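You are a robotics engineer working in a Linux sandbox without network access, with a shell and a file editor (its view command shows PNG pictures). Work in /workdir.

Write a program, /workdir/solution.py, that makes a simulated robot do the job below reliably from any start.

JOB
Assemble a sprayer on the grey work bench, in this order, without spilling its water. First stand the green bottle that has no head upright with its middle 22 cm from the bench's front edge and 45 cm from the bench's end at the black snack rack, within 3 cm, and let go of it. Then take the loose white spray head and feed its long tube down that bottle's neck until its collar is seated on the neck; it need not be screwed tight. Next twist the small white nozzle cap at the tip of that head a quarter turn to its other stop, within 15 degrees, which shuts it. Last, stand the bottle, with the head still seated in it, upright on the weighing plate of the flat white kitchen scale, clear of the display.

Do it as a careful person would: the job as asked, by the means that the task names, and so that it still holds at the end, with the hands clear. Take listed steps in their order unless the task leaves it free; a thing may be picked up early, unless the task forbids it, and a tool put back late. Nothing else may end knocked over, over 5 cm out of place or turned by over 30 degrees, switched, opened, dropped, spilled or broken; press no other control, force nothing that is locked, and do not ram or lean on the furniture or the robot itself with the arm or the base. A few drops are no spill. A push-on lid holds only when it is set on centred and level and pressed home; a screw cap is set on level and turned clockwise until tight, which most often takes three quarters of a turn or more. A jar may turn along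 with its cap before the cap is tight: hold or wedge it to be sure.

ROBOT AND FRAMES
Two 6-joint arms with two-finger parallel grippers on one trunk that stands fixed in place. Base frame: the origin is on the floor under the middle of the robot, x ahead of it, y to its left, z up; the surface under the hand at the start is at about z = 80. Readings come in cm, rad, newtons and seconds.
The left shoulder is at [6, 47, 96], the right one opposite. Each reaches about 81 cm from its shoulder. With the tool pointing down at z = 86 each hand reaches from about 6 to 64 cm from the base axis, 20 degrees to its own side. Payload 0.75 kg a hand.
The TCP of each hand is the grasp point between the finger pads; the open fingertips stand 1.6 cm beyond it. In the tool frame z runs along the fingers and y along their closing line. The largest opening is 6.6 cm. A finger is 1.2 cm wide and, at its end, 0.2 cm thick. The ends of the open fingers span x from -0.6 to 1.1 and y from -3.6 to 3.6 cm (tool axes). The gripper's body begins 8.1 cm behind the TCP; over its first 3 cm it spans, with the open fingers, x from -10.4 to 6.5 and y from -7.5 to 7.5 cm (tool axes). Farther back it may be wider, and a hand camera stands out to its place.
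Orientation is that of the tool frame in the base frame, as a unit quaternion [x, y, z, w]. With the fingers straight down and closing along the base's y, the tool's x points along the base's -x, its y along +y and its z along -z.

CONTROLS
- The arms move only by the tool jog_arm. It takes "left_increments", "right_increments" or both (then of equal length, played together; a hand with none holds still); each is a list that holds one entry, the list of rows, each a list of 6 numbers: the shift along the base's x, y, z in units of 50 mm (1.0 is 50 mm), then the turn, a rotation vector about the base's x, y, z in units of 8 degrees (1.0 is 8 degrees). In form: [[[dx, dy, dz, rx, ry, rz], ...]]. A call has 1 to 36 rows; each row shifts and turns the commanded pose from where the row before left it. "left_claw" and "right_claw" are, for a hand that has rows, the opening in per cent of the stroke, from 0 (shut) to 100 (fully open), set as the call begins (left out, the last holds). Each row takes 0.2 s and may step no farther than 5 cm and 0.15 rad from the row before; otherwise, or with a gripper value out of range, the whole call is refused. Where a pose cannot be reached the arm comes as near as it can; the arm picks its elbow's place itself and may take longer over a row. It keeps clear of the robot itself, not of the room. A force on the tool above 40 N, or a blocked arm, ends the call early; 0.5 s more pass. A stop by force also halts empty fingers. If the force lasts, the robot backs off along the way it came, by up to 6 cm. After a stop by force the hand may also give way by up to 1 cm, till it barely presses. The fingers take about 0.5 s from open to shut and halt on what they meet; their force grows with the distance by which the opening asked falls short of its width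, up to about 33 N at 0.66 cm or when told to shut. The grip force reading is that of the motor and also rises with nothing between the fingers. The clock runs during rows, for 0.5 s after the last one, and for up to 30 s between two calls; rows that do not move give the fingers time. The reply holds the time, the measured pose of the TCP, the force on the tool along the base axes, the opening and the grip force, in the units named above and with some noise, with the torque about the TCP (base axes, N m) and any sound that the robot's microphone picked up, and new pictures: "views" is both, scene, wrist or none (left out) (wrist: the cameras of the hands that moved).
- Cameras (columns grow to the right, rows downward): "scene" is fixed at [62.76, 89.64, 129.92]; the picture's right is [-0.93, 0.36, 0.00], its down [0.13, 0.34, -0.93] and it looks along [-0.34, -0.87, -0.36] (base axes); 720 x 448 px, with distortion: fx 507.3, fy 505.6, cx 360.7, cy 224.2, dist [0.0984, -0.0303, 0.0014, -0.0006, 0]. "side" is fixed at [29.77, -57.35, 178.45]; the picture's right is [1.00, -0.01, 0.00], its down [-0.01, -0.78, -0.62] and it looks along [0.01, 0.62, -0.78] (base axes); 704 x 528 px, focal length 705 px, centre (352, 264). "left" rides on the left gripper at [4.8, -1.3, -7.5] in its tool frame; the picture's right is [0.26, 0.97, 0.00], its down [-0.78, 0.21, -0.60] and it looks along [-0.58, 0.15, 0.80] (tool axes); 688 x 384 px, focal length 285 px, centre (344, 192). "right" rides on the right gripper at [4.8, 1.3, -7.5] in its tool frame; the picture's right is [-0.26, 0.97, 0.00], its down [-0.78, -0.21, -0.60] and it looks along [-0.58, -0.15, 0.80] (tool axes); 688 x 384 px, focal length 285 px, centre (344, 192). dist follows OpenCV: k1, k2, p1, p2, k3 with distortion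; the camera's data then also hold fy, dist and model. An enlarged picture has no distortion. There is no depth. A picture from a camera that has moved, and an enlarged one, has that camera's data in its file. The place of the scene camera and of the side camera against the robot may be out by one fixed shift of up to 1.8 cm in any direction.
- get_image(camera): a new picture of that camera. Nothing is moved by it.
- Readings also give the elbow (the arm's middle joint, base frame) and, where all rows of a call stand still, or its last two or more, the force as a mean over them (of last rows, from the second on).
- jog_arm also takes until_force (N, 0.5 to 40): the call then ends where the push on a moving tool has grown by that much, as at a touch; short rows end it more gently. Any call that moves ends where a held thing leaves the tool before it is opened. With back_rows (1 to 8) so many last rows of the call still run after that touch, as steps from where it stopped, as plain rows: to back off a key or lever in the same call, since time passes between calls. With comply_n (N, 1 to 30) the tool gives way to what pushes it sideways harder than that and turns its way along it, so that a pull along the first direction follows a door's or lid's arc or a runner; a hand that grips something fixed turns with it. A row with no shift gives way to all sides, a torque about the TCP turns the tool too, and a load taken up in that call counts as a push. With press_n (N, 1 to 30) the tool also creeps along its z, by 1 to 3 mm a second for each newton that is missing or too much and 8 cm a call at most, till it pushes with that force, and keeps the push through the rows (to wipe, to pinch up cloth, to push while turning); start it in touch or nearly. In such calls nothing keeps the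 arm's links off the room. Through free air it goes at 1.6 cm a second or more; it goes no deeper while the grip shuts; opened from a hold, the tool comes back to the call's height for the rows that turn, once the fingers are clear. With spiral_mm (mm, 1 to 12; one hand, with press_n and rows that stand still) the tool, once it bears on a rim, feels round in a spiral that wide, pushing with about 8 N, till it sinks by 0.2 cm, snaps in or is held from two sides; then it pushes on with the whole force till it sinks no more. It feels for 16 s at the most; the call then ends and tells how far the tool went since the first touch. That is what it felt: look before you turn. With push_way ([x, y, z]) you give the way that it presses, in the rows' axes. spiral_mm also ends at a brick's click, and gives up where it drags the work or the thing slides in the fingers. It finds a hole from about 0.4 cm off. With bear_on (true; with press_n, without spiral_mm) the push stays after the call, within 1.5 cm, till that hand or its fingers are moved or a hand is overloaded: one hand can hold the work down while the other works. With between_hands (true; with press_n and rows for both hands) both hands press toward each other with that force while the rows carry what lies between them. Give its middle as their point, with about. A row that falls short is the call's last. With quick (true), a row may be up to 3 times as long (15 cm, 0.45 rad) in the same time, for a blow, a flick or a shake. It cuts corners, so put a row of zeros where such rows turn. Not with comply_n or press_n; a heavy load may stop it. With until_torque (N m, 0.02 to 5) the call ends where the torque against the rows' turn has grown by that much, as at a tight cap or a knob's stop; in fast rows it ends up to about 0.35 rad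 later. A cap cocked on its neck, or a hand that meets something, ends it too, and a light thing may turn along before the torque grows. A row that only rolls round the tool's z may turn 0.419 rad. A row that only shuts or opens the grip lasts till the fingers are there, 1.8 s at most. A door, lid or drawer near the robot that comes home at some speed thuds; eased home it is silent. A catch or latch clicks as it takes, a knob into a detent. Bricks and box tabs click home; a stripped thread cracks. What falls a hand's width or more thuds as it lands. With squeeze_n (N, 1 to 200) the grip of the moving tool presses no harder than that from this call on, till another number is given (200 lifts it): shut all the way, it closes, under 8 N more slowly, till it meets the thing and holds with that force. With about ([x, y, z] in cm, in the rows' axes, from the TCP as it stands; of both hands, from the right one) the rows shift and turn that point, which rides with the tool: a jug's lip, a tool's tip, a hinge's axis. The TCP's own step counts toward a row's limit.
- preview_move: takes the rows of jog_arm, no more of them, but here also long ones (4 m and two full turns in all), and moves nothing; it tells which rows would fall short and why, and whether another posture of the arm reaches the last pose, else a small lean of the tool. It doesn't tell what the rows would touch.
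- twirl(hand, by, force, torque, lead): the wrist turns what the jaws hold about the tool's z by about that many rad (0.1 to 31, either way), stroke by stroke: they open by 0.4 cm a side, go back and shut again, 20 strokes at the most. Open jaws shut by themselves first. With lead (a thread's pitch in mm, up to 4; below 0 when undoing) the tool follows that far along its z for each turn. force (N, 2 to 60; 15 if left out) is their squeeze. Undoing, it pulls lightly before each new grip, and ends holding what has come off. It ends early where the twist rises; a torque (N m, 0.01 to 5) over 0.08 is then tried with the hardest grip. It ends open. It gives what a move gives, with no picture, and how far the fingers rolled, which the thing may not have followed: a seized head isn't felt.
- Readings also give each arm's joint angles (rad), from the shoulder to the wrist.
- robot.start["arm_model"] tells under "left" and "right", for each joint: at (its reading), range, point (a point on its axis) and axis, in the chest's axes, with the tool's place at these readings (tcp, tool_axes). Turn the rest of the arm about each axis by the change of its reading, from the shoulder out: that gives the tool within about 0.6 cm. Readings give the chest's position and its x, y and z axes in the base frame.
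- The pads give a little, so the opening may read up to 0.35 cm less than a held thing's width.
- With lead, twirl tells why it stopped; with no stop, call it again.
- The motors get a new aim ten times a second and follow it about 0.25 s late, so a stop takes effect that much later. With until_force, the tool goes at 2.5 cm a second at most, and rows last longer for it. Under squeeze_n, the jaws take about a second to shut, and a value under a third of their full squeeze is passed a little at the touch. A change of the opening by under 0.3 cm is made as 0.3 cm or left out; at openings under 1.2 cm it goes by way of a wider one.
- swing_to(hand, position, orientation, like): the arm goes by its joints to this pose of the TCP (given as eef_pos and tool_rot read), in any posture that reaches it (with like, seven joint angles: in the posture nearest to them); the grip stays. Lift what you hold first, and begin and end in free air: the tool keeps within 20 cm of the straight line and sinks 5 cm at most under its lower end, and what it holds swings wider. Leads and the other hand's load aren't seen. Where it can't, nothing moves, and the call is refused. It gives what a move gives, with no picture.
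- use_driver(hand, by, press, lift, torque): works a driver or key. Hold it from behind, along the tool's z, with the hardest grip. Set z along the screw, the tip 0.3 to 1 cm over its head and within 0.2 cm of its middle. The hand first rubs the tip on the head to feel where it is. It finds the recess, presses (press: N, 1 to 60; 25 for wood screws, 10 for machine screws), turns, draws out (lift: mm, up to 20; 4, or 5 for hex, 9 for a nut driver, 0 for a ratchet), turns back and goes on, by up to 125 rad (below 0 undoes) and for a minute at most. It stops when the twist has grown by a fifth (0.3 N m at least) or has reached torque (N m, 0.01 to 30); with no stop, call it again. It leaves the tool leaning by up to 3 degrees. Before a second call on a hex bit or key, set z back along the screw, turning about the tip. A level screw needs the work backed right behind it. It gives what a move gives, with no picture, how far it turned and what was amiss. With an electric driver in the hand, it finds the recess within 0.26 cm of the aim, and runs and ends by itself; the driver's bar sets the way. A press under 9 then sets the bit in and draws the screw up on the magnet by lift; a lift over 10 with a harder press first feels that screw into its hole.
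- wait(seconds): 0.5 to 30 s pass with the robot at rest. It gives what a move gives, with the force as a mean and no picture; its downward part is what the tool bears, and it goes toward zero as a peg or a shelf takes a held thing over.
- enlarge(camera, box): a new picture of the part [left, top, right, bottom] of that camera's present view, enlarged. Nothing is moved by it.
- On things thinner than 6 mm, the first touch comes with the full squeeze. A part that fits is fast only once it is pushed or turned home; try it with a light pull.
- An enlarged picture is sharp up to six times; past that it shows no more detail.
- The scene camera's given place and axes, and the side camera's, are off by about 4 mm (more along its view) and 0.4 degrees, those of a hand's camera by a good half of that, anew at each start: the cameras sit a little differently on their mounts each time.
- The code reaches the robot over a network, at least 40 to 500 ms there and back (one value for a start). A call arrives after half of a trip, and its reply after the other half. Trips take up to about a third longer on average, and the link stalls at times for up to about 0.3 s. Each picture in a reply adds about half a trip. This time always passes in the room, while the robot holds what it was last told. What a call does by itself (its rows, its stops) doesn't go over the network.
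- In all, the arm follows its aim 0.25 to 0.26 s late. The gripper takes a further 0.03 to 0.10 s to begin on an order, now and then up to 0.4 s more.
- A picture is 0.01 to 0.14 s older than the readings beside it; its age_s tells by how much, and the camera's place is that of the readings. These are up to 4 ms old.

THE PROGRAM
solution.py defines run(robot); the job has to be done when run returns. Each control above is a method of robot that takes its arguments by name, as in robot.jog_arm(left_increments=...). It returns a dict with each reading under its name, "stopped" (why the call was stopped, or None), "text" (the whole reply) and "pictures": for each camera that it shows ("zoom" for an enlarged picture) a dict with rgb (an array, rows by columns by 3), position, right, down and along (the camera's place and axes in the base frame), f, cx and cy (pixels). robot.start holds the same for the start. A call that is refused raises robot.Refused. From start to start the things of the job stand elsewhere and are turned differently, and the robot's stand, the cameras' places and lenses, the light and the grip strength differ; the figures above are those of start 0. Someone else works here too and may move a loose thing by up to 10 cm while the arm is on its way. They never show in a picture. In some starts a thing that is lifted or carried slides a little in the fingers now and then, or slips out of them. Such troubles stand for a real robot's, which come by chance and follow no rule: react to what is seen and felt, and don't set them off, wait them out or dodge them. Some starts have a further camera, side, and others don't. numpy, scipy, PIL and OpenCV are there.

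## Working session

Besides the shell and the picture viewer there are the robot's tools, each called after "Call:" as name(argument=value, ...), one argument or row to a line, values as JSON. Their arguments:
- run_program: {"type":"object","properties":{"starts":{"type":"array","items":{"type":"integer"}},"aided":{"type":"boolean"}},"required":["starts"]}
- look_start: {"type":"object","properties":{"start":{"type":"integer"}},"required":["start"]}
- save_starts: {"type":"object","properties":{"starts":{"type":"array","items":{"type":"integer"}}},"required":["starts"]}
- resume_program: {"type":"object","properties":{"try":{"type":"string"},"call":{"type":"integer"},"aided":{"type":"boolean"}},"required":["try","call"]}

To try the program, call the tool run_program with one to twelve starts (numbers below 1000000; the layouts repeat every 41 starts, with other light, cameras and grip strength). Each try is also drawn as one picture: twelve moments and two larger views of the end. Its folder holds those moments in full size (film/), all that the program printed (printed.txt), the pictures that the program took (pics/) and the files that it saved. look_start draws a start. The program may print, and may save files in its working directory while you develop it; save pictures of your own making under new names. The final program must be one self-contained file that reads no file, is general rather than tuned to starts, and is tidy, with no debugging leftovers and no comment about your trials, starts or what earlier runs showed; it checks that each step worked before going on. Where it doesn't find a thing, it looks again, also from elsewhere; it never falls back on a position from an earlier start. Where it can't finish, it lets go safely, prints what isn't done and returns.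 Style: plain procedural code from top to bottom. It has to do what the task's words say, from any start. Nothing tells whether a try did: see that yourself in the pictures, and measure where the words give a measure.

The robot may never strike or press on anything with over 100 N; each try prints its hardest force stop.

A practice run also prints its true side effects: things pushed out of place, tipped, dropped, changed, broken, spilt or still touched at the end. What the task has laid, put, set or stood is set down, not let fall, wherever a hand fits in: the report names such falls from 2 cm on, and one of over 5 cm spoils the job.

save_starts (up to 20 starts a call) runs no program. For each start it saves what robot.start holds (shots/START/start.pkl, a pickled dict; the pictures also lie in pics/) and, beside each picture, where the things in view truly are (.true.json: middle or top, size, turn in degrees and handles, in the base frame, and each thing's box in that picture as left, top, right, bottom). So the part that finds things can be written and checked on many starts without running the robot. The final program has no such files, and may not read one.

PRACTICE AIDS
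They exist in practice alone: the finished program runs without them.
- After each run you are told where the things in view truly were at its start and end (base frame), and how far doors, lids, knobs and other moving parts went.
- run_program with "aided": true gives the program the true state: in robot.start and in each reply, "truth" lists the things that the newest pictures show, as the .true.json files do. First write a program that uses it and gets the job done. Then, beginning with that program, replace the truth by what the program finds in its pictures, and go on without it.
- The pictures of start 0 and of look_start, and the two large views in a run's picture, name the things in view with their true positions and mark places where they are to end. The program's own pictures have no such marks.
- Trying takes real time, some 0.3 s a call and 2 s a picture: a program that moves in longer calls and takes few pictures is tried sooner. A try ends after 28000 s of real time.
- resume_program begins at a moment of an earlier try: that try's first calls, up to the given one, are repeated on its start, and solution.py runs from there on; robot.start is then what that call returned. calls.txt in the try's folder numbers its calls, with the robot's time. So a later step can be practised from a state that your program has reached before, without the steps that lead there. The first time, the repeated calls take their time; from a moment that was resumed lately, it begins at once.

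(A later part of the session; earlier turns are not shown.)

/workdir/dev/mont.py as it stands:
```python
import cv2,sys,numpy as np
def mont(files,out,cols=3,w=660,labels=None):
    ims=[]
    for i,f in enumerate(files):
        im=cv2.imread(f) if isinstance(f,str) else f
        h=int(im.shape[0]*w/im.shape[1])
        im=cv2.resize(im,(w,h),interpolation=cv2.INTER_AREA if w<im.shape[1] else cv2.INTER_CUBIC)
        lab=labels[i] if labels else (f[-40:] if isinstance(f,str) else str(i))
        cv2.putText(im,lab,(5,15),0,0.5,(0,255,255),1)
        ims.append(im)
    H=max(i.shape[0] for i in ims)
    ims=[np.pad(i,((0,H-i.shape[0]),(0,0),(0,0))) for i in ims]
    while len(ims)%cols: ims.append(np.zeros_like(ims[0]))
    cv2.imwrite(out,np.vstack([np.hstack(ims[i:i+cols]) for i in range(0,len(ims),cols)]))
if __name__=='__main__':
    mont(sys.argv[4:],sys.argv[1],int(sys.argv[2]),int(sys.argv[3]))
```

View /workdir/pics/m1.png

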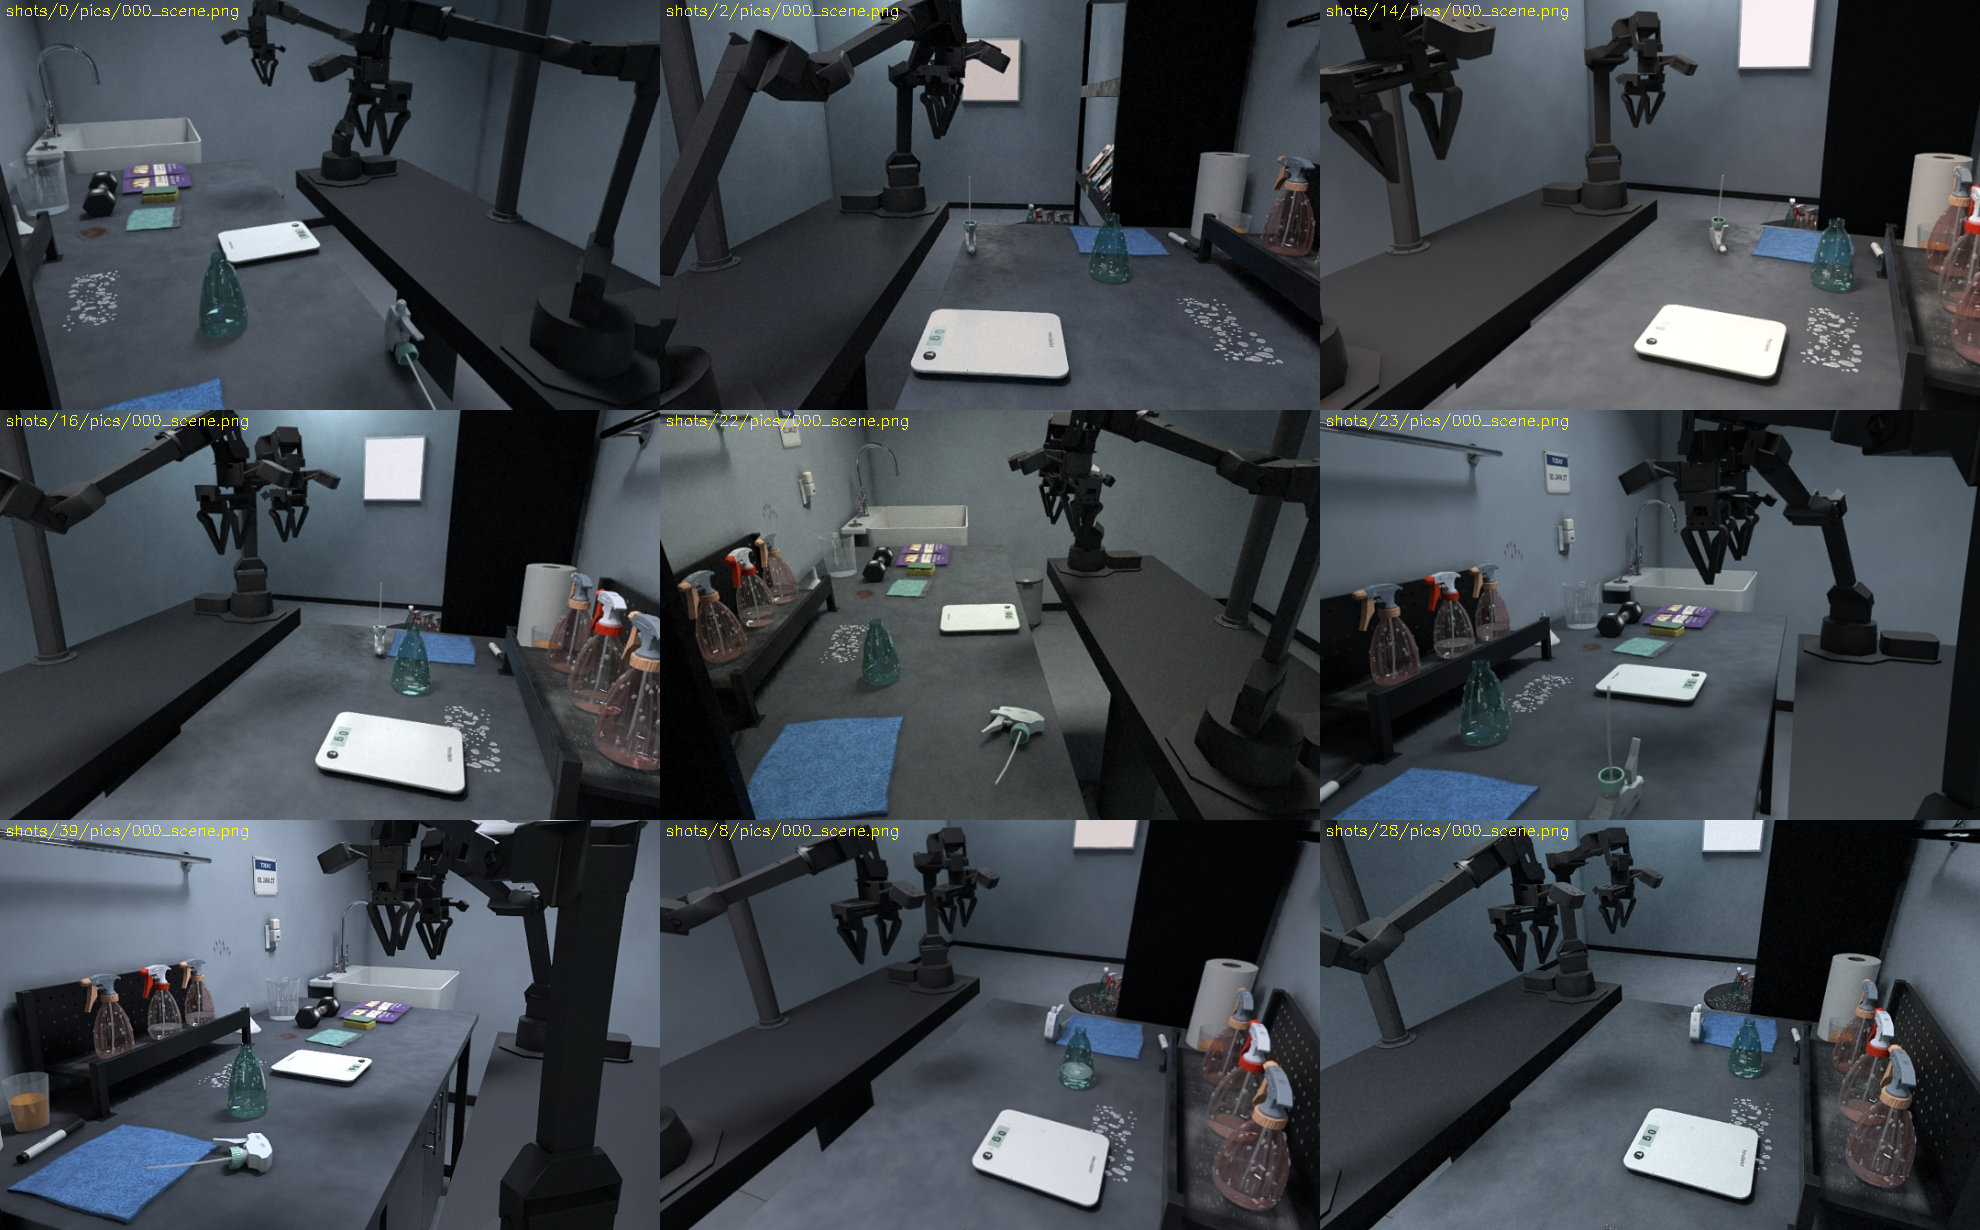

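View /workdir/pics/m2.png

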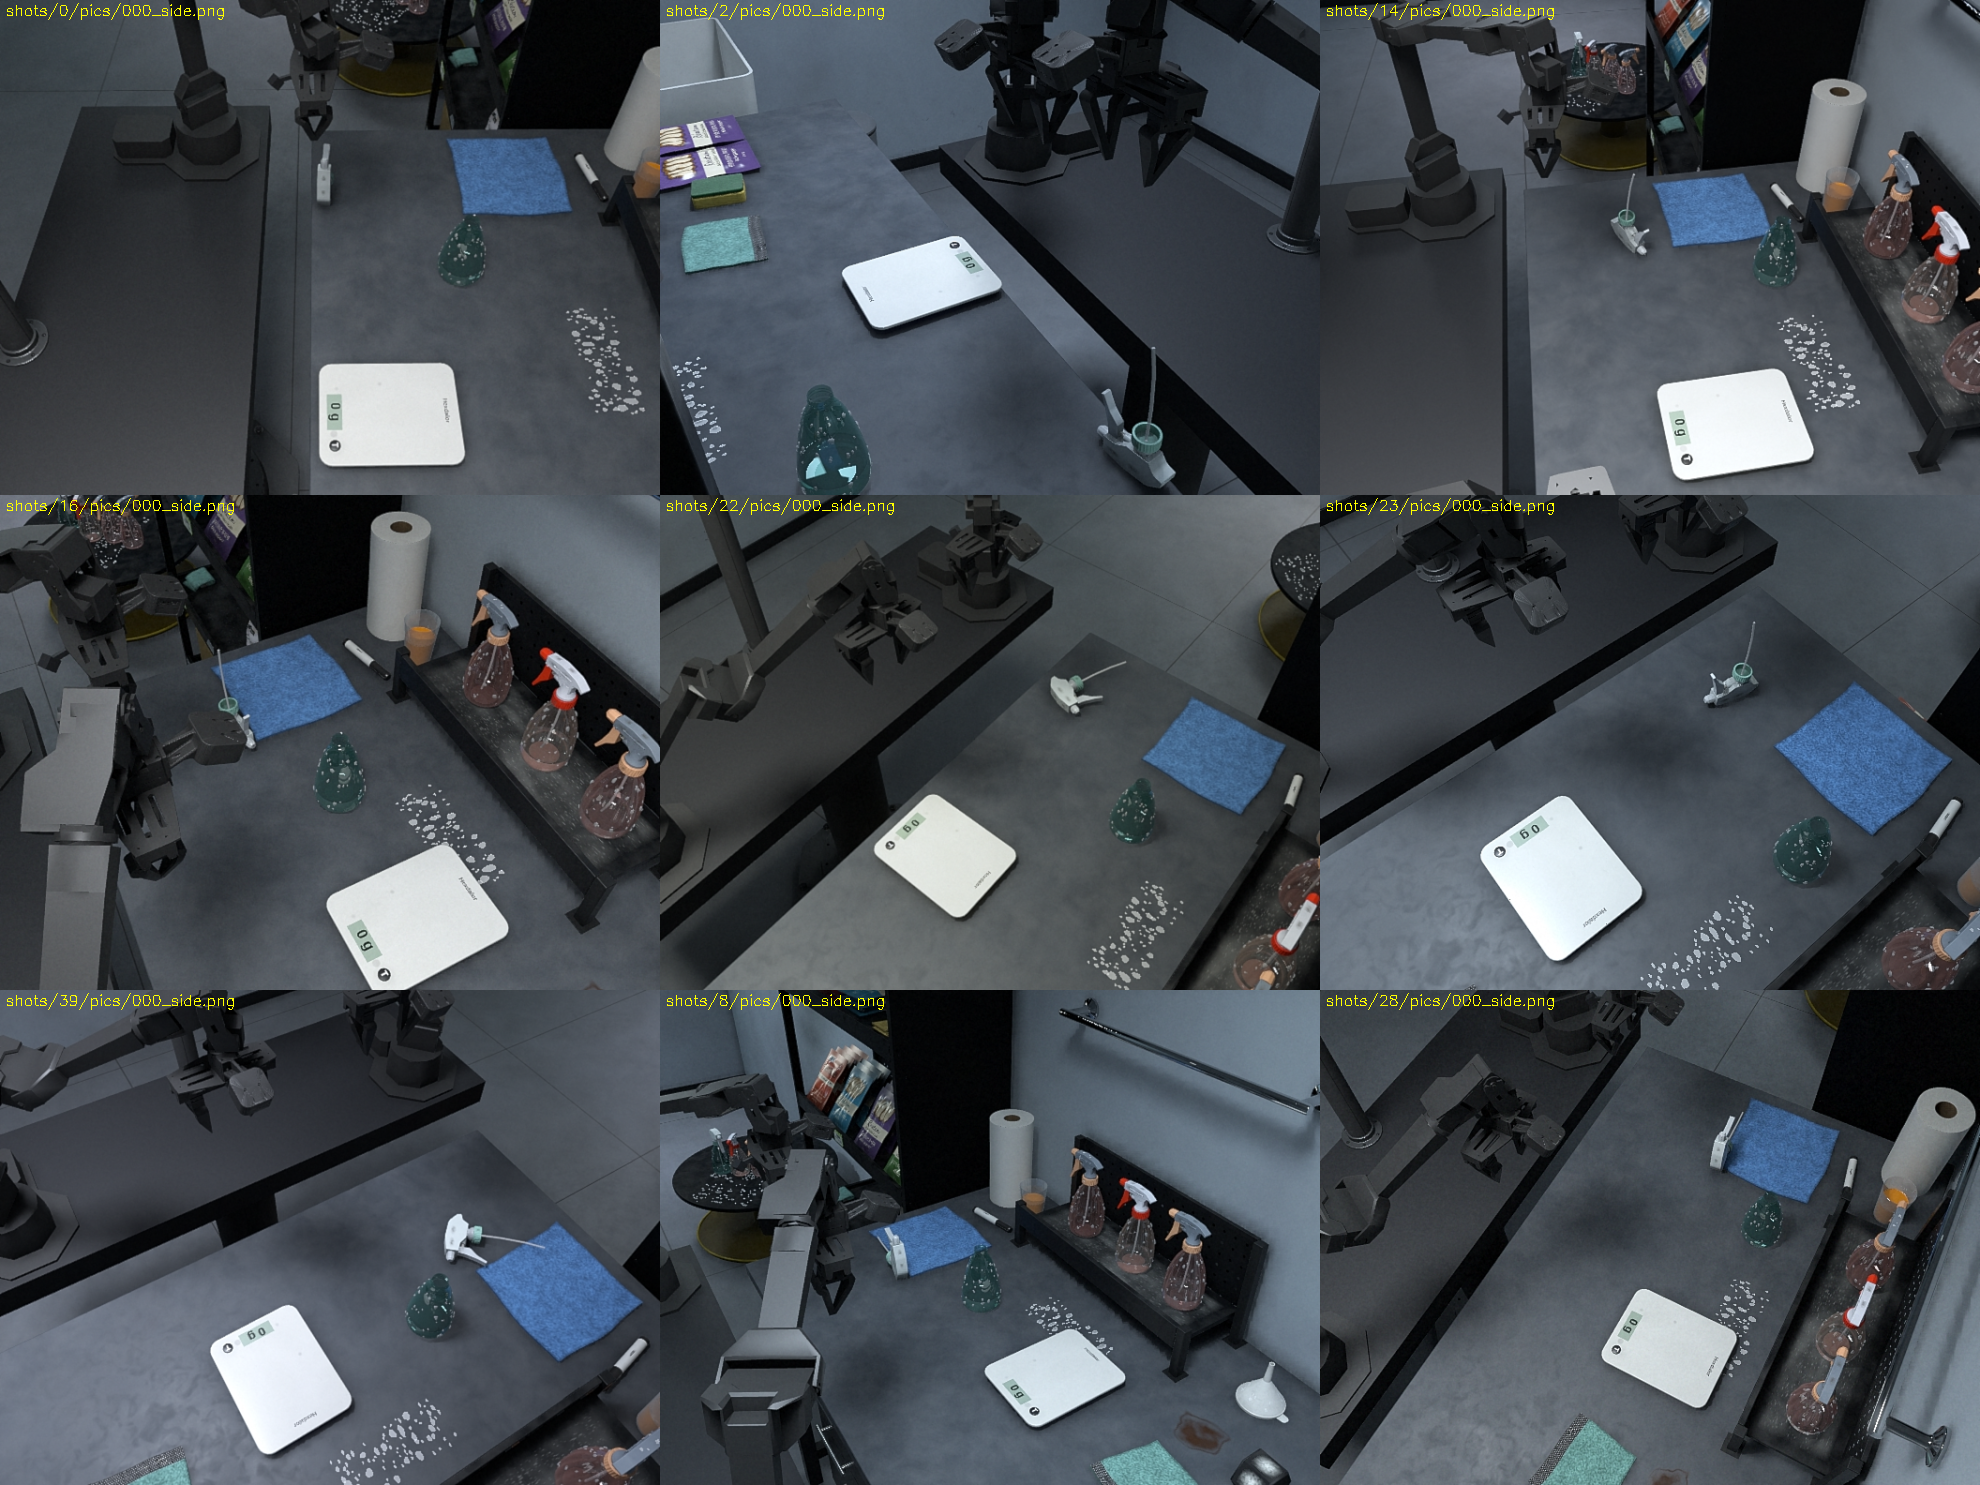

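View /workdir/pics/m3.png

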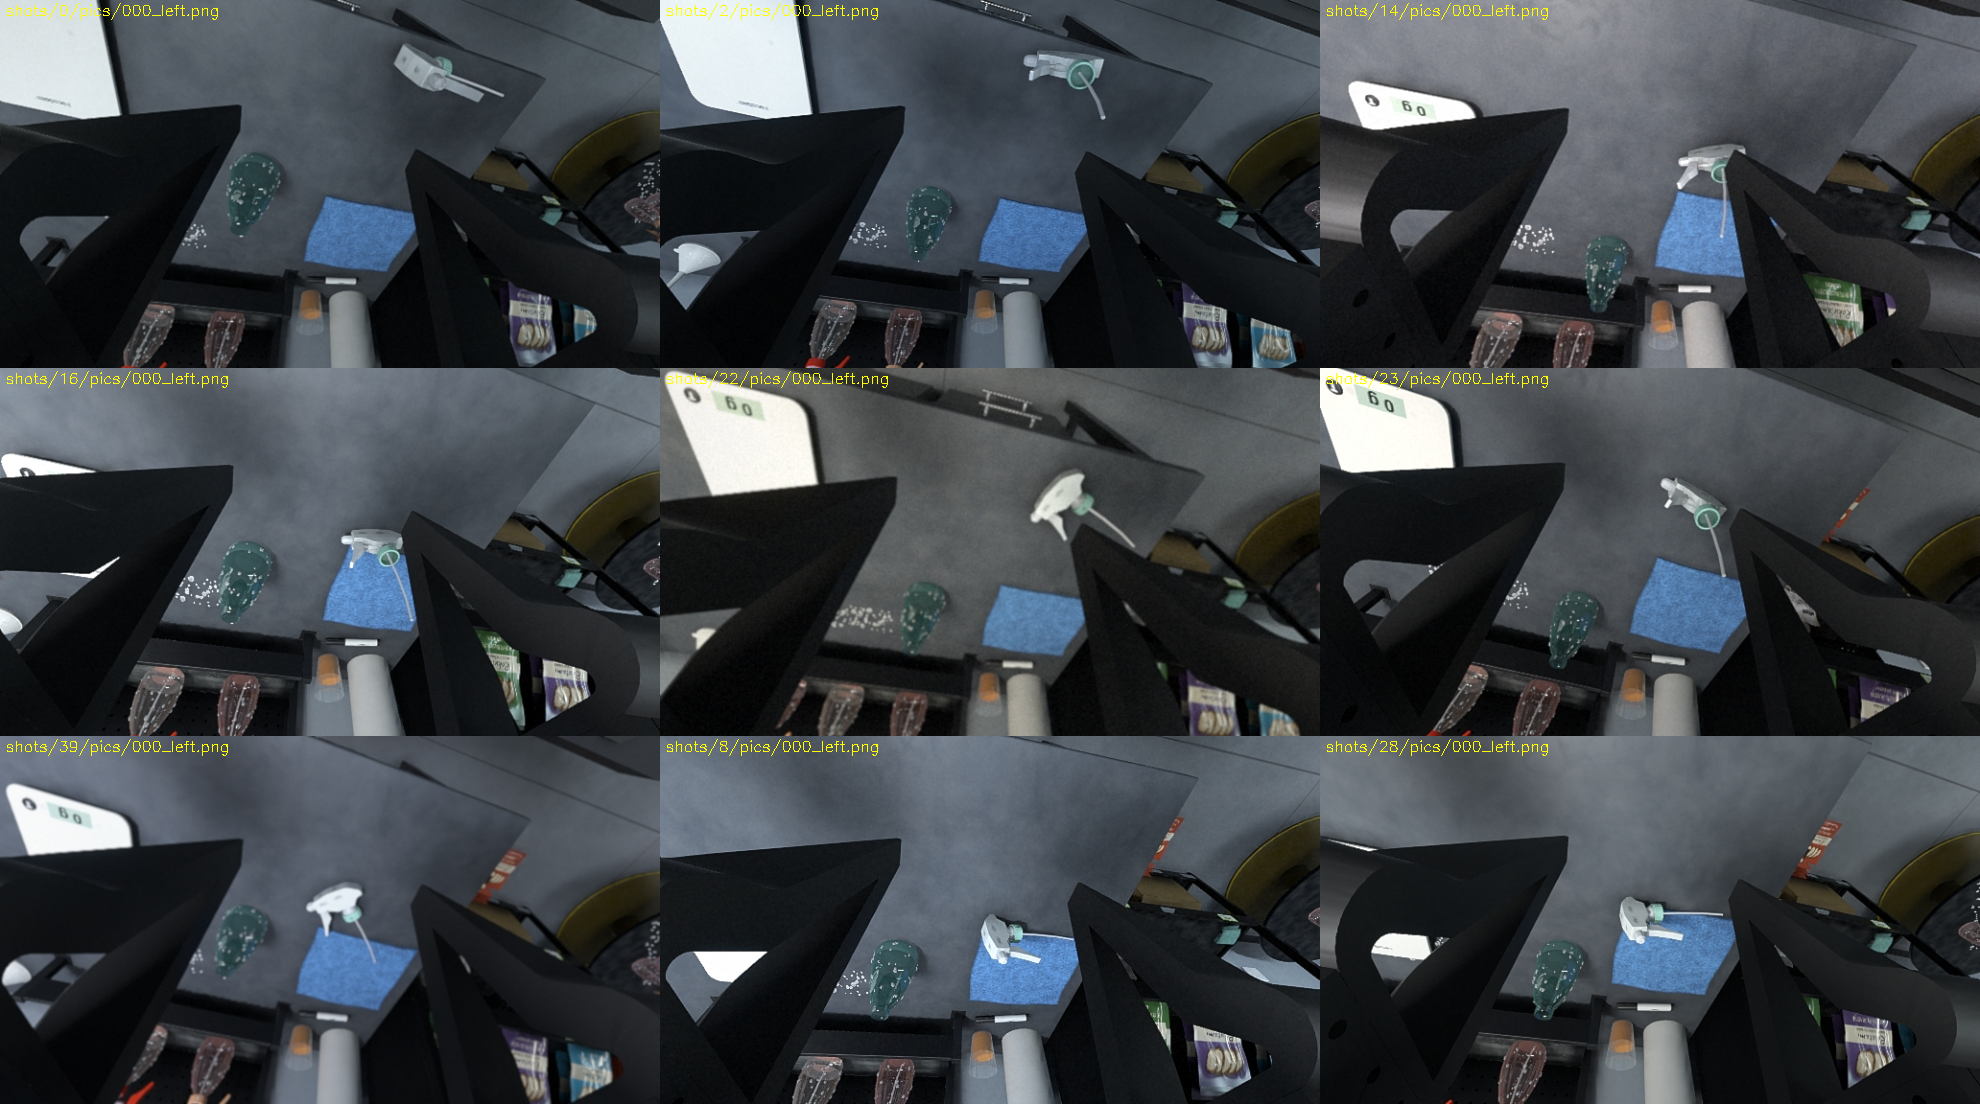

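```bash
cd /workdir; cat > dev/xlib.py <<'E'
import numpy as np, pickle, time, cv2
from scipy.spatial.transform import Rotation as Rot
np.set_printoptions(precision=2, suppress=True, linewidth=200)
S = {}
LOG = []
def unit(v):
    v = np.asarray(v, float); return v / np.linalg.norm(v)
def rot(v): return Rot.from_rotvec(v).as_matrix()
def fk(hand, q):
    m = S['model'][hand]
    p = np.array(m['tcp'], float); R = np.array(m['tool_axes'], float).T
    for i in range(6, -1, -1):
        a = np.array(m['axis'][i], float)
        if not a.any(): continue
        M = rot(unit(a) * (q[i] - m['at'][i])); c = np.array(m['point'][i])
        p = c + M @ (p - c); R = M @ R
    return p + S['chest'], R
def ik(hand, p, R, q0):
    from scipy.optimize import least_squares
    m = S['model'][hand]; idx = [0, 1, 3, 4, 5, 6]
    lo = np.array(m['range'])[idx, 0] + .02; hi = np.array(m['range'])[idx, 1] - .02
    def full(x):
        q = np.zeros(7); q[idx] = x; return q
    def res(x):
        pp, RR = fk(hand, full(x))
        return np.r_[pp - p, 20 * Rot.from_matrix(RR @ R.T).as_rotvec()]
    r = least_squares(res, np.clip(np.array(q0)[idx], lo + 1e-3, hi - 1e-3), bounds=(lo, hi), max_nfev=60)
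    return full(r.x), np.linalg.norm(r.fun)
def call(name, **kw):
    t = time.time()
    r = getattr(S['robot'], name)(**kw)
    if 'left_eef_pos' in r: S['r'] = r
    LOG.append((name, kw, r))
    return r
def pose(hand):
    r = S['r']; return np.array(r[hand + '_eef_pos']), Rot.from_quat(r[hand + '_tool_rot']).as_matrix()
def joints(hand): return np.array(S['r'][hand + '_joint angles'])
def init(robot):
    S.update(robot=robot, r=robot.start, model=robot.start.get('arm_model'), chest=np.array(robot.start['chest position']))
    LOG.append(('start', {}, robot.start))
def tool(az, pitch, roll=0):
    """az: heading of the fingers, pitch below level, roll 0: camera on top"""
    az, pitch, roll = np.radians([az, pitch, roll])
    z = np.array([np.cos(az) * np.cos(pitch), np.sin(az) * np.cos(pitch), -np.sin(pitch)])
    x = np.array([np.cos(az) * np.sin(pitch), np.sin(az) * np.sin(pitch), np.cos(pitch)])
    return np.c_[x, np.cross(z, x), z] @ rot([0, 0, roll])
def step(hand, d, w=(0, 0, 0), v=3., wv=.12, n=1, pad=0, claw=None, **kw):
    d = np.array(d, float); w = np.array(w, float)
    n = int(max(n, np.ceil(np.linalg.norm(d) / v), np.ceil(np.linalg.norm(w) / wv)))
    row = list(np.r_[d / 5, w / np.radians(8)] / n)
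    rows = [row] * n + [[0.] * 6] * pad
    if claw is not None: kw[hand + '_claw'] = claw
    while rows:
        r = call('jog_arm', **{hand + '_increments': [rows[:36]]}, **kw); rows = rows[36:]
        if r['stopped']: print('STOP', r['stopped']); break
    return r
def move(hand, p, R=None, **kw):
    p0, R0 = pose(hand)
    w = np.zeros(3) if R is None else Rot.from_matrix(R @ R0.T).as_rotvec()
    return step(hand, np.array(p) - p0, w, **kw)
def best_q(hand, p, R):
    q0 = joints(hand); best = None
    for a in (0, 1.5, -1.5):
        for b in (1, -.7):
            for c in (0, 2.5, -2.5):
                s = q0.copy(); s[1] = 0; s[3] = 1.5; s[4:] = a, b, c
                q, e = ik(hand, p, R, s)
                cost = e * 10 + np.abs(q - q0).sum() * .2 + abs(q[4]) * .3
                if best is None or cost < best[0]: best = cost, q, e
    return best[1:]
def swing(hand, p, R, like=None):
    if like is None:
        like, e = best_q(hand, np.array(p, float), R)
        if e > .1: print('ik err', e)
    try:
        r = call('swing_to', hand=hand, position=list(map(float, p)), orientation=list(Rot.from_matrix(R).as_quat()), like=list(map(float, like)))
    except S['robot'].Refused as ex:
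        print('REFUSED', ex); return None
    if r['stopped']: print('STOP', r['stopped'])
    return r
def show(hand, p=None, R=None, tag=''):
    pp, RR = pose(hand); r = S['r']
    print(tag, hand, 't', r['time_s'], 'p', pp, 'q', joints(hand), 'F', r[hand + '_contact_force'], 'T', r[hand + '_wrist_torque'], 'w', r[hand + '_gripper_width'], r[hand + '_grip_force'],
          '' if p is None else ('dp', pp - p), '' if R is None else ('dR', np.degrees(Rot.from_matrix(RR @ R.T).as_rotvec())))
def proj(c, P):
    d = np.asarray(P, float) - c['position']
    z = d @ c['along']; x = d @ c['right'] / z; y = d @ c['down'] / z
    if c.get('dist') is not None:
        k1, k2, p1, p2, k3 = c['dist']; r2 = x * x + y * y; g = 1 + k1 * r2 + k2 * r2 ** 2 + k3 * r2 ** 3
        x, y = x * g + 2 * p1 * x * y + p2 * (r2 + 2 * x * x), y * g + p1 * (r2 + 2 * y * y) + 2 * p2 * x * y
    return np.stack([c['cx'] + c['f'] * x, c['cy'] + c.get('fy', c['f']) * y], -1)
def pic(cam): return call('get_image', camera=cam)['pictures'][cam]
def zoom(cam, c, P, rad):
    u = proj(c, P); s = c['f'] * rad / ((np.array(P) - c['position']) @ c['along'])
    H, W = c['rgb'].shape[:2]
    box = [int(max(0, u[0] - s)), int(max(0, u[1] - s)), int(min(W, u[0] + s)), int(min(H, u[1] + s))]
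    try: return call('enlarge', camera=cam, box=box)['pictures']['zoom']
    except S['robot'].Refused as ex: print('REFUSED', ex, box)
def truth(r=None):
    t = (r or S['robot'].start)['truth']
    if isinstance(t, dict) and 'things' in t: t = t['things']
    return {x['name']: x for x in t}
def dump():
    pickle.dump(LOG, open('log.pkl', 'wb'))
CAM = {'left': (np.array([4.8, -1.3, -7.5]), unit([-.58, .15, .8])), 'right': (np.array([4.8, 1.3, -7.5]), unit([-.58, -.15, .8]))}
E
cat > dev/e1.py <<'E'
def run(robot):
    init(robot)
    try: body(robot)
    finally: dump()
def body(robot):
    print(robot.start['truth'])
    T = truth(); B = np.array(T['green spray bottle']['centre']); N = np.array(T["green bottle's nozzle"]['centre']); H = np.array(T['hooded spray head']['centre'])
    P = robot.start['pictures']
    for cam in ('scene', 'side'):
        t = time.time()
        z = zoom(cam, P[cam], B, 9); print({k: v if k != 'rgb' else v.shape for k, v in z.items()}, time.time() - t)
        zoom(cam, P[cam], H + [0, -1, 2], 11)
    print(LOG[-1][2].keys(), LOG[-1][2]['text'])
    # semantics of jog
    show('left')
    for d in ([0, 0, 0], [0, 0, 3], [0, 0, 0], [0, 0, 0], [0, 0, -3], [0, 0, 0], [3, 0, 0], [.2, 0, 0], [.2, 0, 0], [.2, 0, 0], [-.2, 0, 0], [-.2, 0, 0], [-.2, 0, 0], [-.2, 0, 0], [-.2, 0, 0]):
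        t = time.time(); r = step('left', d, pad=1); show('left', tag=str(d) + ' %.1f' % (time.time() - t))
    print(r['text'])
    for az, pitch, roll, back in ((-40, 25, 0, 12), (-40, 10, 0, 7), (-20, 40, 0, 8), (-60, 40, 0, 8)):
        R = tool(az, pitch, roll); p = B + [0, 0, 7] - R[:, 2] * back + [0, 0, 5]
        t = time.time(); r = swing('left', p, R); show('left', p, R, 'swing %.1f' % (time.time() - t))
        c = pic('left'); print(LOG[-1][2].get('truth'))
        zoom('left', c, B + [0, 0, 3], 8)
    pic('scene'); pic('side')
E
cat dev/xlib.py dev/e1.py > solution.py
```

```text
(no output)
```

Call:
run_program(
  starts=[22],
  aided=true,
)

```text
start 22: the program ran to its end; ended at 30 s after 33 calls; force stops 0; side effects: none; picture: runs/004_start22/film.png
truly, at the start (base frame, cm): green spray bottle middle [69.1, 15.3, 87.1], turned 39.0 degrees; strip for the arms' bases top [45.0, -19.0, 80.0], turned -90.0 degrees; hooded spray head middle [42.1, 41.2, 82.0], turned 160.0 degrees; green bottle's nozzle middle [44.4, 32.0, 81.3], turned to 90.0 degrees (shut 0.0, open 90.0); kitchen scale pan top [47.9, -12.0, 81.8], turned -90.0 degrees; kitchen scale tare button middle [37.5, -17.5, 81.9], slid to -0.0 (shut 0.0, open 0.2); kitchen scale middle [46.1, -12.0, 80.9], turned -90.0 degrees; trigger middle [44.6, 35.5, 81.6], turned to -0.0 degrees (shut 0.0, open 20.0)
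truly, at the end (base frame, cm): green spray bottle middle [69.1, 15.3, 87.1], turned 39.0 degrees; strip for the arms' bases top [45.0, -19.0, 80.0], turned -90.0 degrees; hooded spray head middle [42.1, 41.2, 82.0], turned 160.0 degrees; green bottle's nozzle middle [44.4, 32.0, 81.3], turned to 90.0 degrees (shut 0.0, open 90.0); kitchen scale pan top [47.9, -12.0, 81.8], turned -90.0 degrees; cleaning cloth middle [73.2, 41.3, 80.3], its own corners [[61.6, 52.1, 80.5], [62.2, 30.4, 80.3], [84.2, 30.9, 80.3], [83.6, 52.6, 80.3]], 100% lying open; trigger middle [44.6, 35.5, 81.6], turned to -0.0 degrees (shut 0.0, open 20.0); trigger middle [100.0, 20.5, 102.0], turned to -0.0 degrees (shut 0.0, open 20.0); pink bottle's nozzle middle [100.0, 21.5, 105.2], turned to 90.0 degrees (shut 0.0, open 90.0); pink-collared spray head middle [100.0, 16.8, 97.3], turned -90.0 degrees; kitchen scale tare button middle [37.5, -17.5, 81.9], slid to -0.0 (shut 0.0, open 0.2); pink spray bottle middle [100.0, 16.0, 94.4], turned -90.0 degrees; kitchen scale middle [46.1, -12.0, 80.9], turned -90.0 degrees; clear bottle's nozzle middle [100.0, 5.5, 105.2], turned to 90.0 degrees (shut 0.0, open 90.0); trigger middle [100.0, 4.5, 102.0], turned to -0.0 degrees (shut 0.0, open 20.0); marker pen middle [90.0, 40.0, 80.9], turned -80.0 degrees
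truly, parts that move: green bottle's nozzle turns from 0 (shut) to 90 (open) degrees: 90 at the start, 90 to 90 on the way, 90 at the end; kitchen scale tare button slides from 0 (shut) to 2 (open) mm: -0 at the start, -0 to -0 on the way, -0 at the end; trigger turns from 0 (shut) to 20 (open) degrees: -0 at the start, -0 to -0 on the way, -0 at the end; trigger turns from 0 (shut) to 20 (open) degrees: -0 at the start, -0 to -0 on the way, -0 at the end; pink bottle's nozzle turns from 0 (shut) to 90 (open) degrees: 90 at the start, 90 to 90 on the way, 90 at the end; trigger turns from 0 (shut) to 20 (open) degrees: -0 at the start, -0 to -0 on the way, -0 at the end; clear bottle's nozzle turns from 0 (shut) to 90 (open) degrees: 90 at the start, 90 to 90 on the way, 90 at the end; trigger turns from 0 (shut) to 20 (open) degrees: -0 at the start, -0 to -0 on the way, -0 at the end
': 'hooded spray head', 'centre': [42.1, 41.2, 82.0], 'size': [8.9, 3.4, 19.1], 'yaw': 160.0, 'tilt': 94, 'foot_top_z': [79.5, 84.4]}, {'name': "green bottle's nozzle", 'centre': [44.4, 32.0, 81.3], 'handles': [[44.5, 31.9, 81.3]], 'moves': 'turns', 'axis': [0.94, -0.34, -0.01], 'pivot': [43.9, 32.1, 81.3], 'now': 90.0, 'shut_open': [0.0, 90.0]}, {'name': 'kitchen scale pan', 'top': [47.9, -12.0, 81.8], 'size': [14.6, 14.0], 'yaw': -90.0}, {'name': 'cleaning cloth', 'centre': [73.2, 41.3, 80.3], 'corners': [[84.2, 30.9, 80.3], [83.6, 52.6, 80.3], [61.6, 52.1, 80.5], [62.2, 30.4, 80.3]], 'top_z': 80.5, 'own_corners': [[61.6, 52.1, 80.5], [62.2, 30.4, 80.3], [84.2, 30.9, 80.3], [83.6, 52.6, 80.3]], 'lies_open': 1.0}, {'name': 'trigger', 'centre': [44.6, 35.5, 81.6], 'handles': [[45.7, 36.2, 81.7]], 'moves': 'turns', 'axis': [-0.01, -0.07, 1.0], 'pivot': [43.2, 33.3, 81.4], 'now': -0.0, 'shut_open':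 [0.0, 20.0]}, {'name': 'trigger', 'centre': [100.0, 20.5, 102.0], 'handles': [[100.0, 21.3, 101.1]], 'moves': 'turns', 'axis': [-1.0, 0.0, 0.0], 'pivot': [100.0, 20.0, 104.6], 'now': -0.0, 'shut_open': [0.0, 20.0]}, {'name': "pink bottle's nozzle", 'centre': [100.0, 21.5, 105.2], 'handles': [[100.0, 21.6, 105.2]], 'moves': 'turns', 'axis': [0.0, 1.0, 0.0], 'pivot': [100.0, 21.0, 105.2], 'now': 90.0, 'shut_open': [0.0, 90.0]}, {'name': 'pink-collared spray head', 'centre': [100.0, 16.8, 97.3], 'size': [7.7, 3.4, 18.0], 'yaw': -90.0, 'tilt': 0, 'foot_top_z': [88.3, 106.3]}, {'name': 'kitchen scale tare button', 'centre': [37.5, -17.5, 81.9], 'handles': [[37.5, -17.5, 82.1]], 'moves': 'slides', 'axis': [0.0, 0.0, -1.0], 'now': -0.0, 'shut_open': [0.0, 0.2]}, {'name': 'pink spray bottle', 'centre': [100.0, 16.0, 94.4], 'size': [7.9, 7.9, 13.9], 'yaw': -90.0, 'tilt': 0, 'foot_top_z': [87.5, 101.4]}, {'name': 'kitchen scale', 'centre': [46.1, -12.0, 80.9], 'size': [17.0, 22.0, 1.8], 'yaw': -90.0, 'tilt': 0, 'foot_top_z': [80.0, 81.8]}, {'name': "clear bottle's nozzle", 'centre': [100.0, 5.5, 105.2], 'handles': [[100.0, 5.6, 105.2]], 'moves': 'turns', 'axis': [0.0, 1.0, 0.0], 'pivot': [100.0, 5.0, 105.2], 'now': 90.0, 'shut_open': [0.0, 90.0]}, {'name': 'trigger', 'centre': [100.0, 4.5, 102.0], 'handles': [[100.0, 5.3, 101.1]], 'moves': 'turns', 'axis': [-1.0, 0.0, 0.0], 'pivot': [100.0, 4.0, 104.6], 'now': -0.0, 'shut_open': [0.0, 20.0]}, {'name': 'marker pen', 'centre': [90.0, 40.0, 80.9], 'size': [13.5, 2.0, 1.8], 'yaw': -80.0, 'tilt': 0, 'foot_top_z': [80.0, 81.8]}]
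```

```bash
cd /workdir; ls -R runs/004_start22 | head -80; cut -c1-330 runs/004_start22/printed.txt; head -20 runs/004_start22/calls.txt | cut -c1-200
```

```text
runs/004_start22:
calls.txt
film
film.png
log.pkl
pics
printed.txt
solution.py

runs/004_start22/film:
00_0s.png
01_5s.png
02_5s.png
03_11s.png
04_18s.png
05_18s.png
06_24s.png
07_24s.png
08_29s.png
09_29s.png
10_29s.png
11_30s.png

runs/004_start22/pics:
000_left.json
000_left.png
000_right.json
000_right.png
000_scene.json
000_scene.png
000_side.json
000_side.png
001_zoom.json
001_zoom.png
002_zoom.json
002_zoom.png
003_zoom.json
003_zoom.png
004_zoom.json
004_zoom.png
024_left.json
024_left.png
025_zoom.json
025_zoom.png
027_left.json
027_left.png
028_zoom.json
028_zoom.png
031_left.json
031_left.png
032_zoom.json
032_zoom.png
034_left.json
034_left.png
035_zoom.json
035_zoom.png
037_scene.json
037_scene.png
038_side.json
038_side.png
[{'name': 'green spray bottle', 'centre': [69.1, 15.3, 87.1], 'size': [8.3, 8.3, 14.2], 'yaw': 39.0, 'tilt': 0, 'foot_top_z': [80.0, 94.2]}, {'name': "strip for the arms' bases", 'top': [45.0, -19.0, 80.0], 'size': [146.0, 25.0], 'yaw': -90.0}, {'name': 'hooded spray head', 'centre': [42.1, 41.2, 82.0], 'size': [8.9, 3.4, 19.1],
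{'position': array([ 48.44,  97.78, 132.9 ]), 'right': array([-1.  ,  0.06,  0.  ]), 'down': array([ 0.02,  0.42, -0.91]), 'along': array([-0.05, -0.91, -0.42]), 'f': 2354.0, 'cx': 1004.8, 'cy': 42.5, 'age_s': 0.099, 'rgb': (450, 720, 3)} 0.8431284427642822
{'position': array([ 92.04, -54.14, 190.89]), 'right': array([0.77, 0.64, 0.  ]), 'down': array([ 0.5 , -0.6 , -0.62]), 'along': array([-0.4 ,  0.48, -0.78]), 'f': 3613.0, 'cx': -420.1, 'cy': -64.8, 'age_s': 0.07, 'rgb': (528, 704, 3)} 0.8298091888427734
dict_keys(['stopped', 'text', '4.93 times; it has an f, cx and cy of its own', 'truth', 'pictures']) 4.93 times; it has an f, cx and cy of its own
 left t 0.0 p [ 28.57  21.03 114.95] q [0.85 0.   0.   1.27 0.   1.88 0.85] F [1.1, -0.4, 0.6] T [0.05, 0.02, 0.0] w 6.6 0.0  
[0, 0, 0] 1.8 left t 1.4 p [ 28.53  21.08 114.96] q [0.85 0.   0.   1.27 0.   1.89 0.85] F [-6.2, 6.6, -8.9] T [-0.3, -0.23, -0.01] w 6.6 0.0  
[0, 0, 3] 1.4 left t 2.4 p [ 28.36  21.26 118.08] q [0.85 0.03 0.   1.12 0.   2.   0.85] F [-10.5, 10.0, -14.4] T [-0.3, -0.28, 0.03] w 6.6 0.1  
[0, 0, 0] 1.4 left t 3.4 p [ 28.38  21.24 118.12] q [0.85 0.03 0.   1.12 0.   2.   0.85] F [-10.0, 10.9, -14.6] T [-0.29, -0.3, 0.03] w 6.6 0.0  
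[0, 0, 0] 1.0 left t 4.3 p [ 28.38  21.24 118.12] q [0.85 0.03 0.   1.12 0.   2.   0.85] F [-10.3, 9.8, -14.3] T [-0.32, -0.27, 0.03] w 6.6 0.1  
[0, 0, -3] 1.1 left t 5.3 p [ 28.75  20.81 114.44] q [0.85 0.02 0.   1.26 0.   1.89 0.85] F [11.1, -14.0, 11.1] T [0.29, 0.26, 0.02] w 6.6 0.0  
[0, 0, 0] 2.1 left t 6.3 p [ 28.76  20.81 114.43] q [0.85 0.02 0.   1.26 0.   1.89 0.85] F [9.9, -13.9, 10.2] T [0.27, 0.25, 0.03] w 6.6 0.0  
[3, 0, 0] 1.4 left t 7.3 p [ 31.4   21.24 115.2 ] q [0.79 0.07 0.   1.18 0.   1.9  0.79] F [-11.8, 10.2, -12.6] T [-0.29, -0.26, 0.04] w 6.6 0.1  
[0.2, 0, 0] 1.6 left t 8.2 p [ 31.54  21.23 115.09] q [0.79 0.07 0.   1.18 0.   1.9  0.79] F [-11.7, 10.7, -12.4] T [-0.14, -0.11, 0.04] w 6.6 0.1  
[0.2, 0, 0] 1.3 left t 9.2 p [ 31.73  21.2  115.07] q [0.79 0.07 0.   1.18 0.   1.9  0.79] F [-11.5, 11.5, -13.0] T [-0.15, -0.16, 0.04] w 6.6 0.0  
[0.2, 0, 0] 1.0 left t 10.2 p [ 31.9   21.17 115.06] q [0.78 0.08 0.   1.17 0.   1.9  0.78] F [-11.9, 10.2, -11.2] T [-0.13, -0.17, 0.03] w 6.6 0.0  
[-0.2, 0, 0] 1.0 left t 11.2 p [ 31.9   21.17 115.06] q [0.78 0.08 0.   1.17 0.   1.9  0.78] F [-5.5, 5.0, -4.4] T [-0.05, -0.04, 0.01] w 6.6 0.0  
[-0.2, 0, 0] 1.6 left t 12.1 p [ 31.87  21.14 115.05] q [0.79 0.08 0.   1.17 0.   1.9  0.79] F [3.2, -1.9, 5.6] T [0.06, 0.09, -0.01] w 6.6 0.1  
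[-0.2, 0, 0] 1.2 left t 13.1 p [ 31.68  21.05 114.92] q [0.79 0.08 0.   1.17 0.   1.9  0.79] F [6.8, -6.2, 8.1] T [0.18, 0.17, -0.04] w 6.6 0.0  
[-0.2, 0, 0] 1.4 left t 14.1 p [ 31.57  21.01 114.77] q [0.79 0.08 0.   1.18 0.   1.9  0.79] F [8.4, -7.8, 9.5] T [0.18, 0.17, -0.04] w 6.6 0.2  
[-0.2, 0, 0] 1.3 left t 15.0 p [ 31.41  20.93 114.59] q [0.8  0.08 0.   1.19 0.   1.9  0.8 ] F [10.3, -9.7, 11.8] T [0.22, 0.24, -0.02] w 6.6 0.0  
time_s: 15.0
left_eef_pos: [31.41, 20.93, 114.59]
left_tool_rot: [0.0, 1.0, 0.009, -0.008]
left_contact_force: [10.3, -9.7, 11.8]
left_wrist_torque: [0.22, 0.24, -0.02]
left_gripper_width: 6.6
left_grip_force: 0.0
left_joint angles: [0.799, 0.079, 0.0, 1.185, 0.0, 1.902, 0.798]
left_elbow: [11.8, 41.11, 125.39]
right_eef_pos: [28.52, -5.07, 112.8]
right_tool_rot: [-0.001, 1.0, -0.007, -0.004]
right_contact_force: [-8.2, -13.6, -10.8]
right_wrist_torque: [0.29, -0.12, 0.0]
right_gripper_width: 6.6
right_grip_force: 0.1
right_joint angles: [1.077, 0.642, 0.0, 0.351, 0.003, 2.164, 1.075]
right_elbow: [16.79, -27.02, 116.38]
left joints allow a turn about the tool's z of: [3.84, -2.269]
chest position: [-0.01, -0.02, 96.02]
chest axes: [[1.0, 0.0, 0.0], [0.0, 1.0, 0.0], [0.0, 0.0, 1.0]]
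swing 4.0 left t 17.8 p [ 60.67  22.08 103.9 ] q [0.31 0.31 0.   1.61 1.25 0.37 1.74] F [2.4, -0.4, 5.2] T [0.02, 0.08, -0.37] w 6.6 0.1 ('dp', array([-0.1 , -0.21, -0.27])) ('dR', array([ 0.35,  0.2 , -0.47]))
[{'name': 'green spray bottle', 'centre': [69.1, 15.3, 87.1], 'size': [8.3, 8.3, 14.2], 'yaw': 39.0, 'tilt': 0, 'foot_top_z': [80.0, 94.2]}, {'name': "strip for the arms' bases", 'top': [45.0, -19.0, 80.0], 'size': [146.0, 25.0], 'yaw': -90.0}, {'name': 'hooded spray head', 'centre': [42.1, 41.2, 82.0], 'size': [8.9, 3.4, 19.1],
swing 3.4 left t 20.2 p [63.93 19.91 99.98] q [0.33 0.5  0.   1.62 2.31 0.5  0.69] F [1.2, -0.3, 5.7] T [0.2, 0.07, 0.07] w 6.6 0.1 ('dp', array([ 0.11,  0.18, -0.34])) ('dR', array([0.45, 0.54, 0.07]))
[{'name': 'green spray bottle', 'centre': [69.1, 15.3, 87.1], 'size': [8.3, 8.3, 14.2], 'yaw': 39.0, 'tilt': 0, 'foot_top_z': [80.0, 94.2]}, {'name': "strip for the arms' bases", 'top': [45.0, -19.0, 80.0], 'size': [146.0, 25.0], 'yaw': -90.0}, {'name': 'hooded spray head', 'centre': [42.1, 41.2, 82.0], 'size': [8.9, 3.4, 19.1],
swing 7.0 left t 24.2 p [ 63.28  17.5  102.68] q [ 0.52  0.51  0.    1.18 -0.21  0.63 -2.85] F [-14.4, 9.9, -5.4] T [-0.19, -0.27, -0.03] w 6.6 0.1 ('dp', array([-0.06,  0.1 , -1.56])) ('dR', array([0.29, 1.5 , 0.31]))
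[{'name': 'green spray bottle', 'centre': [69.1, 15.3, 87.1], 'size': [8.3, 8.3, 14.2], 'yaw': 39.0, 'tilt': 0, 'foot_top_z': [80.0, 94.2]}, {'name': "strip for the arms' bases", 'top': [45.0, -19.0, 80.0], 'size': [146.0, 25.0], 'yaw': -90.0}, {'name': 'hooded spray head', 'centre': [42.1, 41.2, 82.0], 'size': [8.9, 3.4, 19.1],
swing 8.6 left t 29.1 p [ 65.95  20.57 103.26] q [0.25 0.72 0.   0.8  0.67 1.06 2.18] F [-28.0, 6.6, -7.5] T [-0.14, -0.28, 0.19] w 6.6 0.0 ('dp', array([-0.09, -0.04, -0.98])) ('dR', array([ 0.67,  0.8 , -0.  ]))
[{'name': 'green spray bottle', 'centre': [69.1, 15.3, 87.1], 'size': [8.3, 8.3, 14.2], 'yaw': 39.0, 'tilt': 0, 'foot_top_z': [80.0, 94.2]}, {'name': "strip for the arms' bases", 'top': [45.0, -19.0, 80.0], 'size': [146.0, 25.0], 'yaw': -90.0}, {'name': 'hooded spray head', 'centre': [42.1, 41.2, 82.0], 'size': [8.9, 3.4, 19.1],
1 0.1 s enlarge
2 0.2 s enlarge
3 0.3 s enlarge
4 0.4 s enlarge
5 1.4 s jog_arm
6 2.4 s jog_arm
7 3.4 s jog_arm
8 4.3 s jog_arm
9 5.3 s jog_arm
10 6.3 s jog_arm
11 7.3 s jog_arm
12 8.2 s jog_arm
13 9.2 s jog_arm
14 10.2 s jog_arm
15 11.2 s jog_arm
16 12.1 s jog_arm
17 13.1 s jog_arm
18 14.1 s jog_arm
19 15.0 s jog_arm
20 17.8 s swing_to
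```

View /workdir/runs/004_start22/film.png

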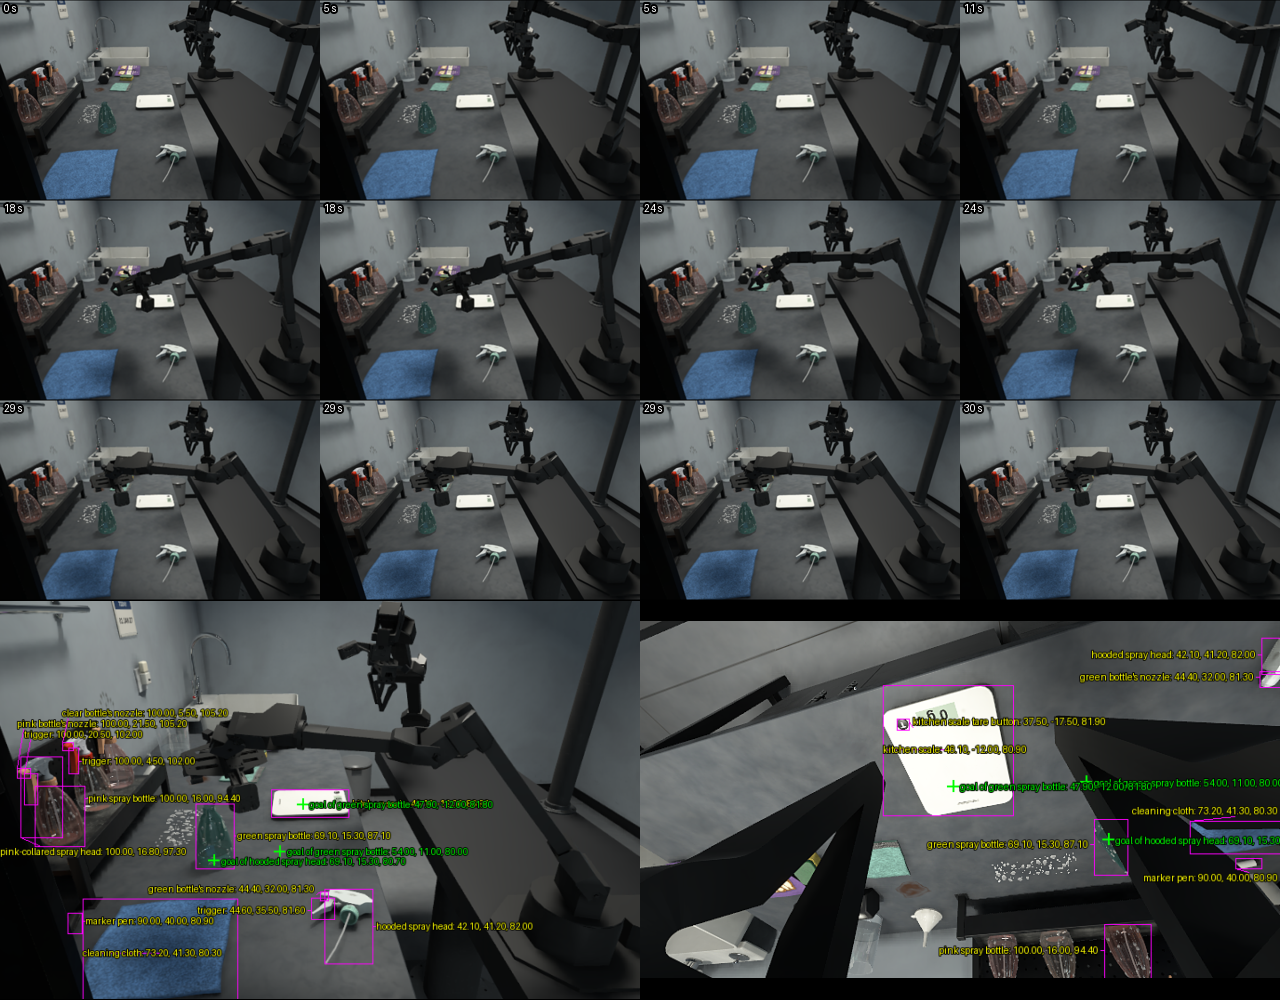

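```bash
cd /workdir; P=runs/004_start22/pics; python3 dev/mont.py pics/m1.png 3 660 $P/00[1-4]_zoom.png $P/024_left.png $P/025_zoom.png $P/027_left.png $P/028_zoom.png $P/032_zoom.png
```

```text
(no output)
```

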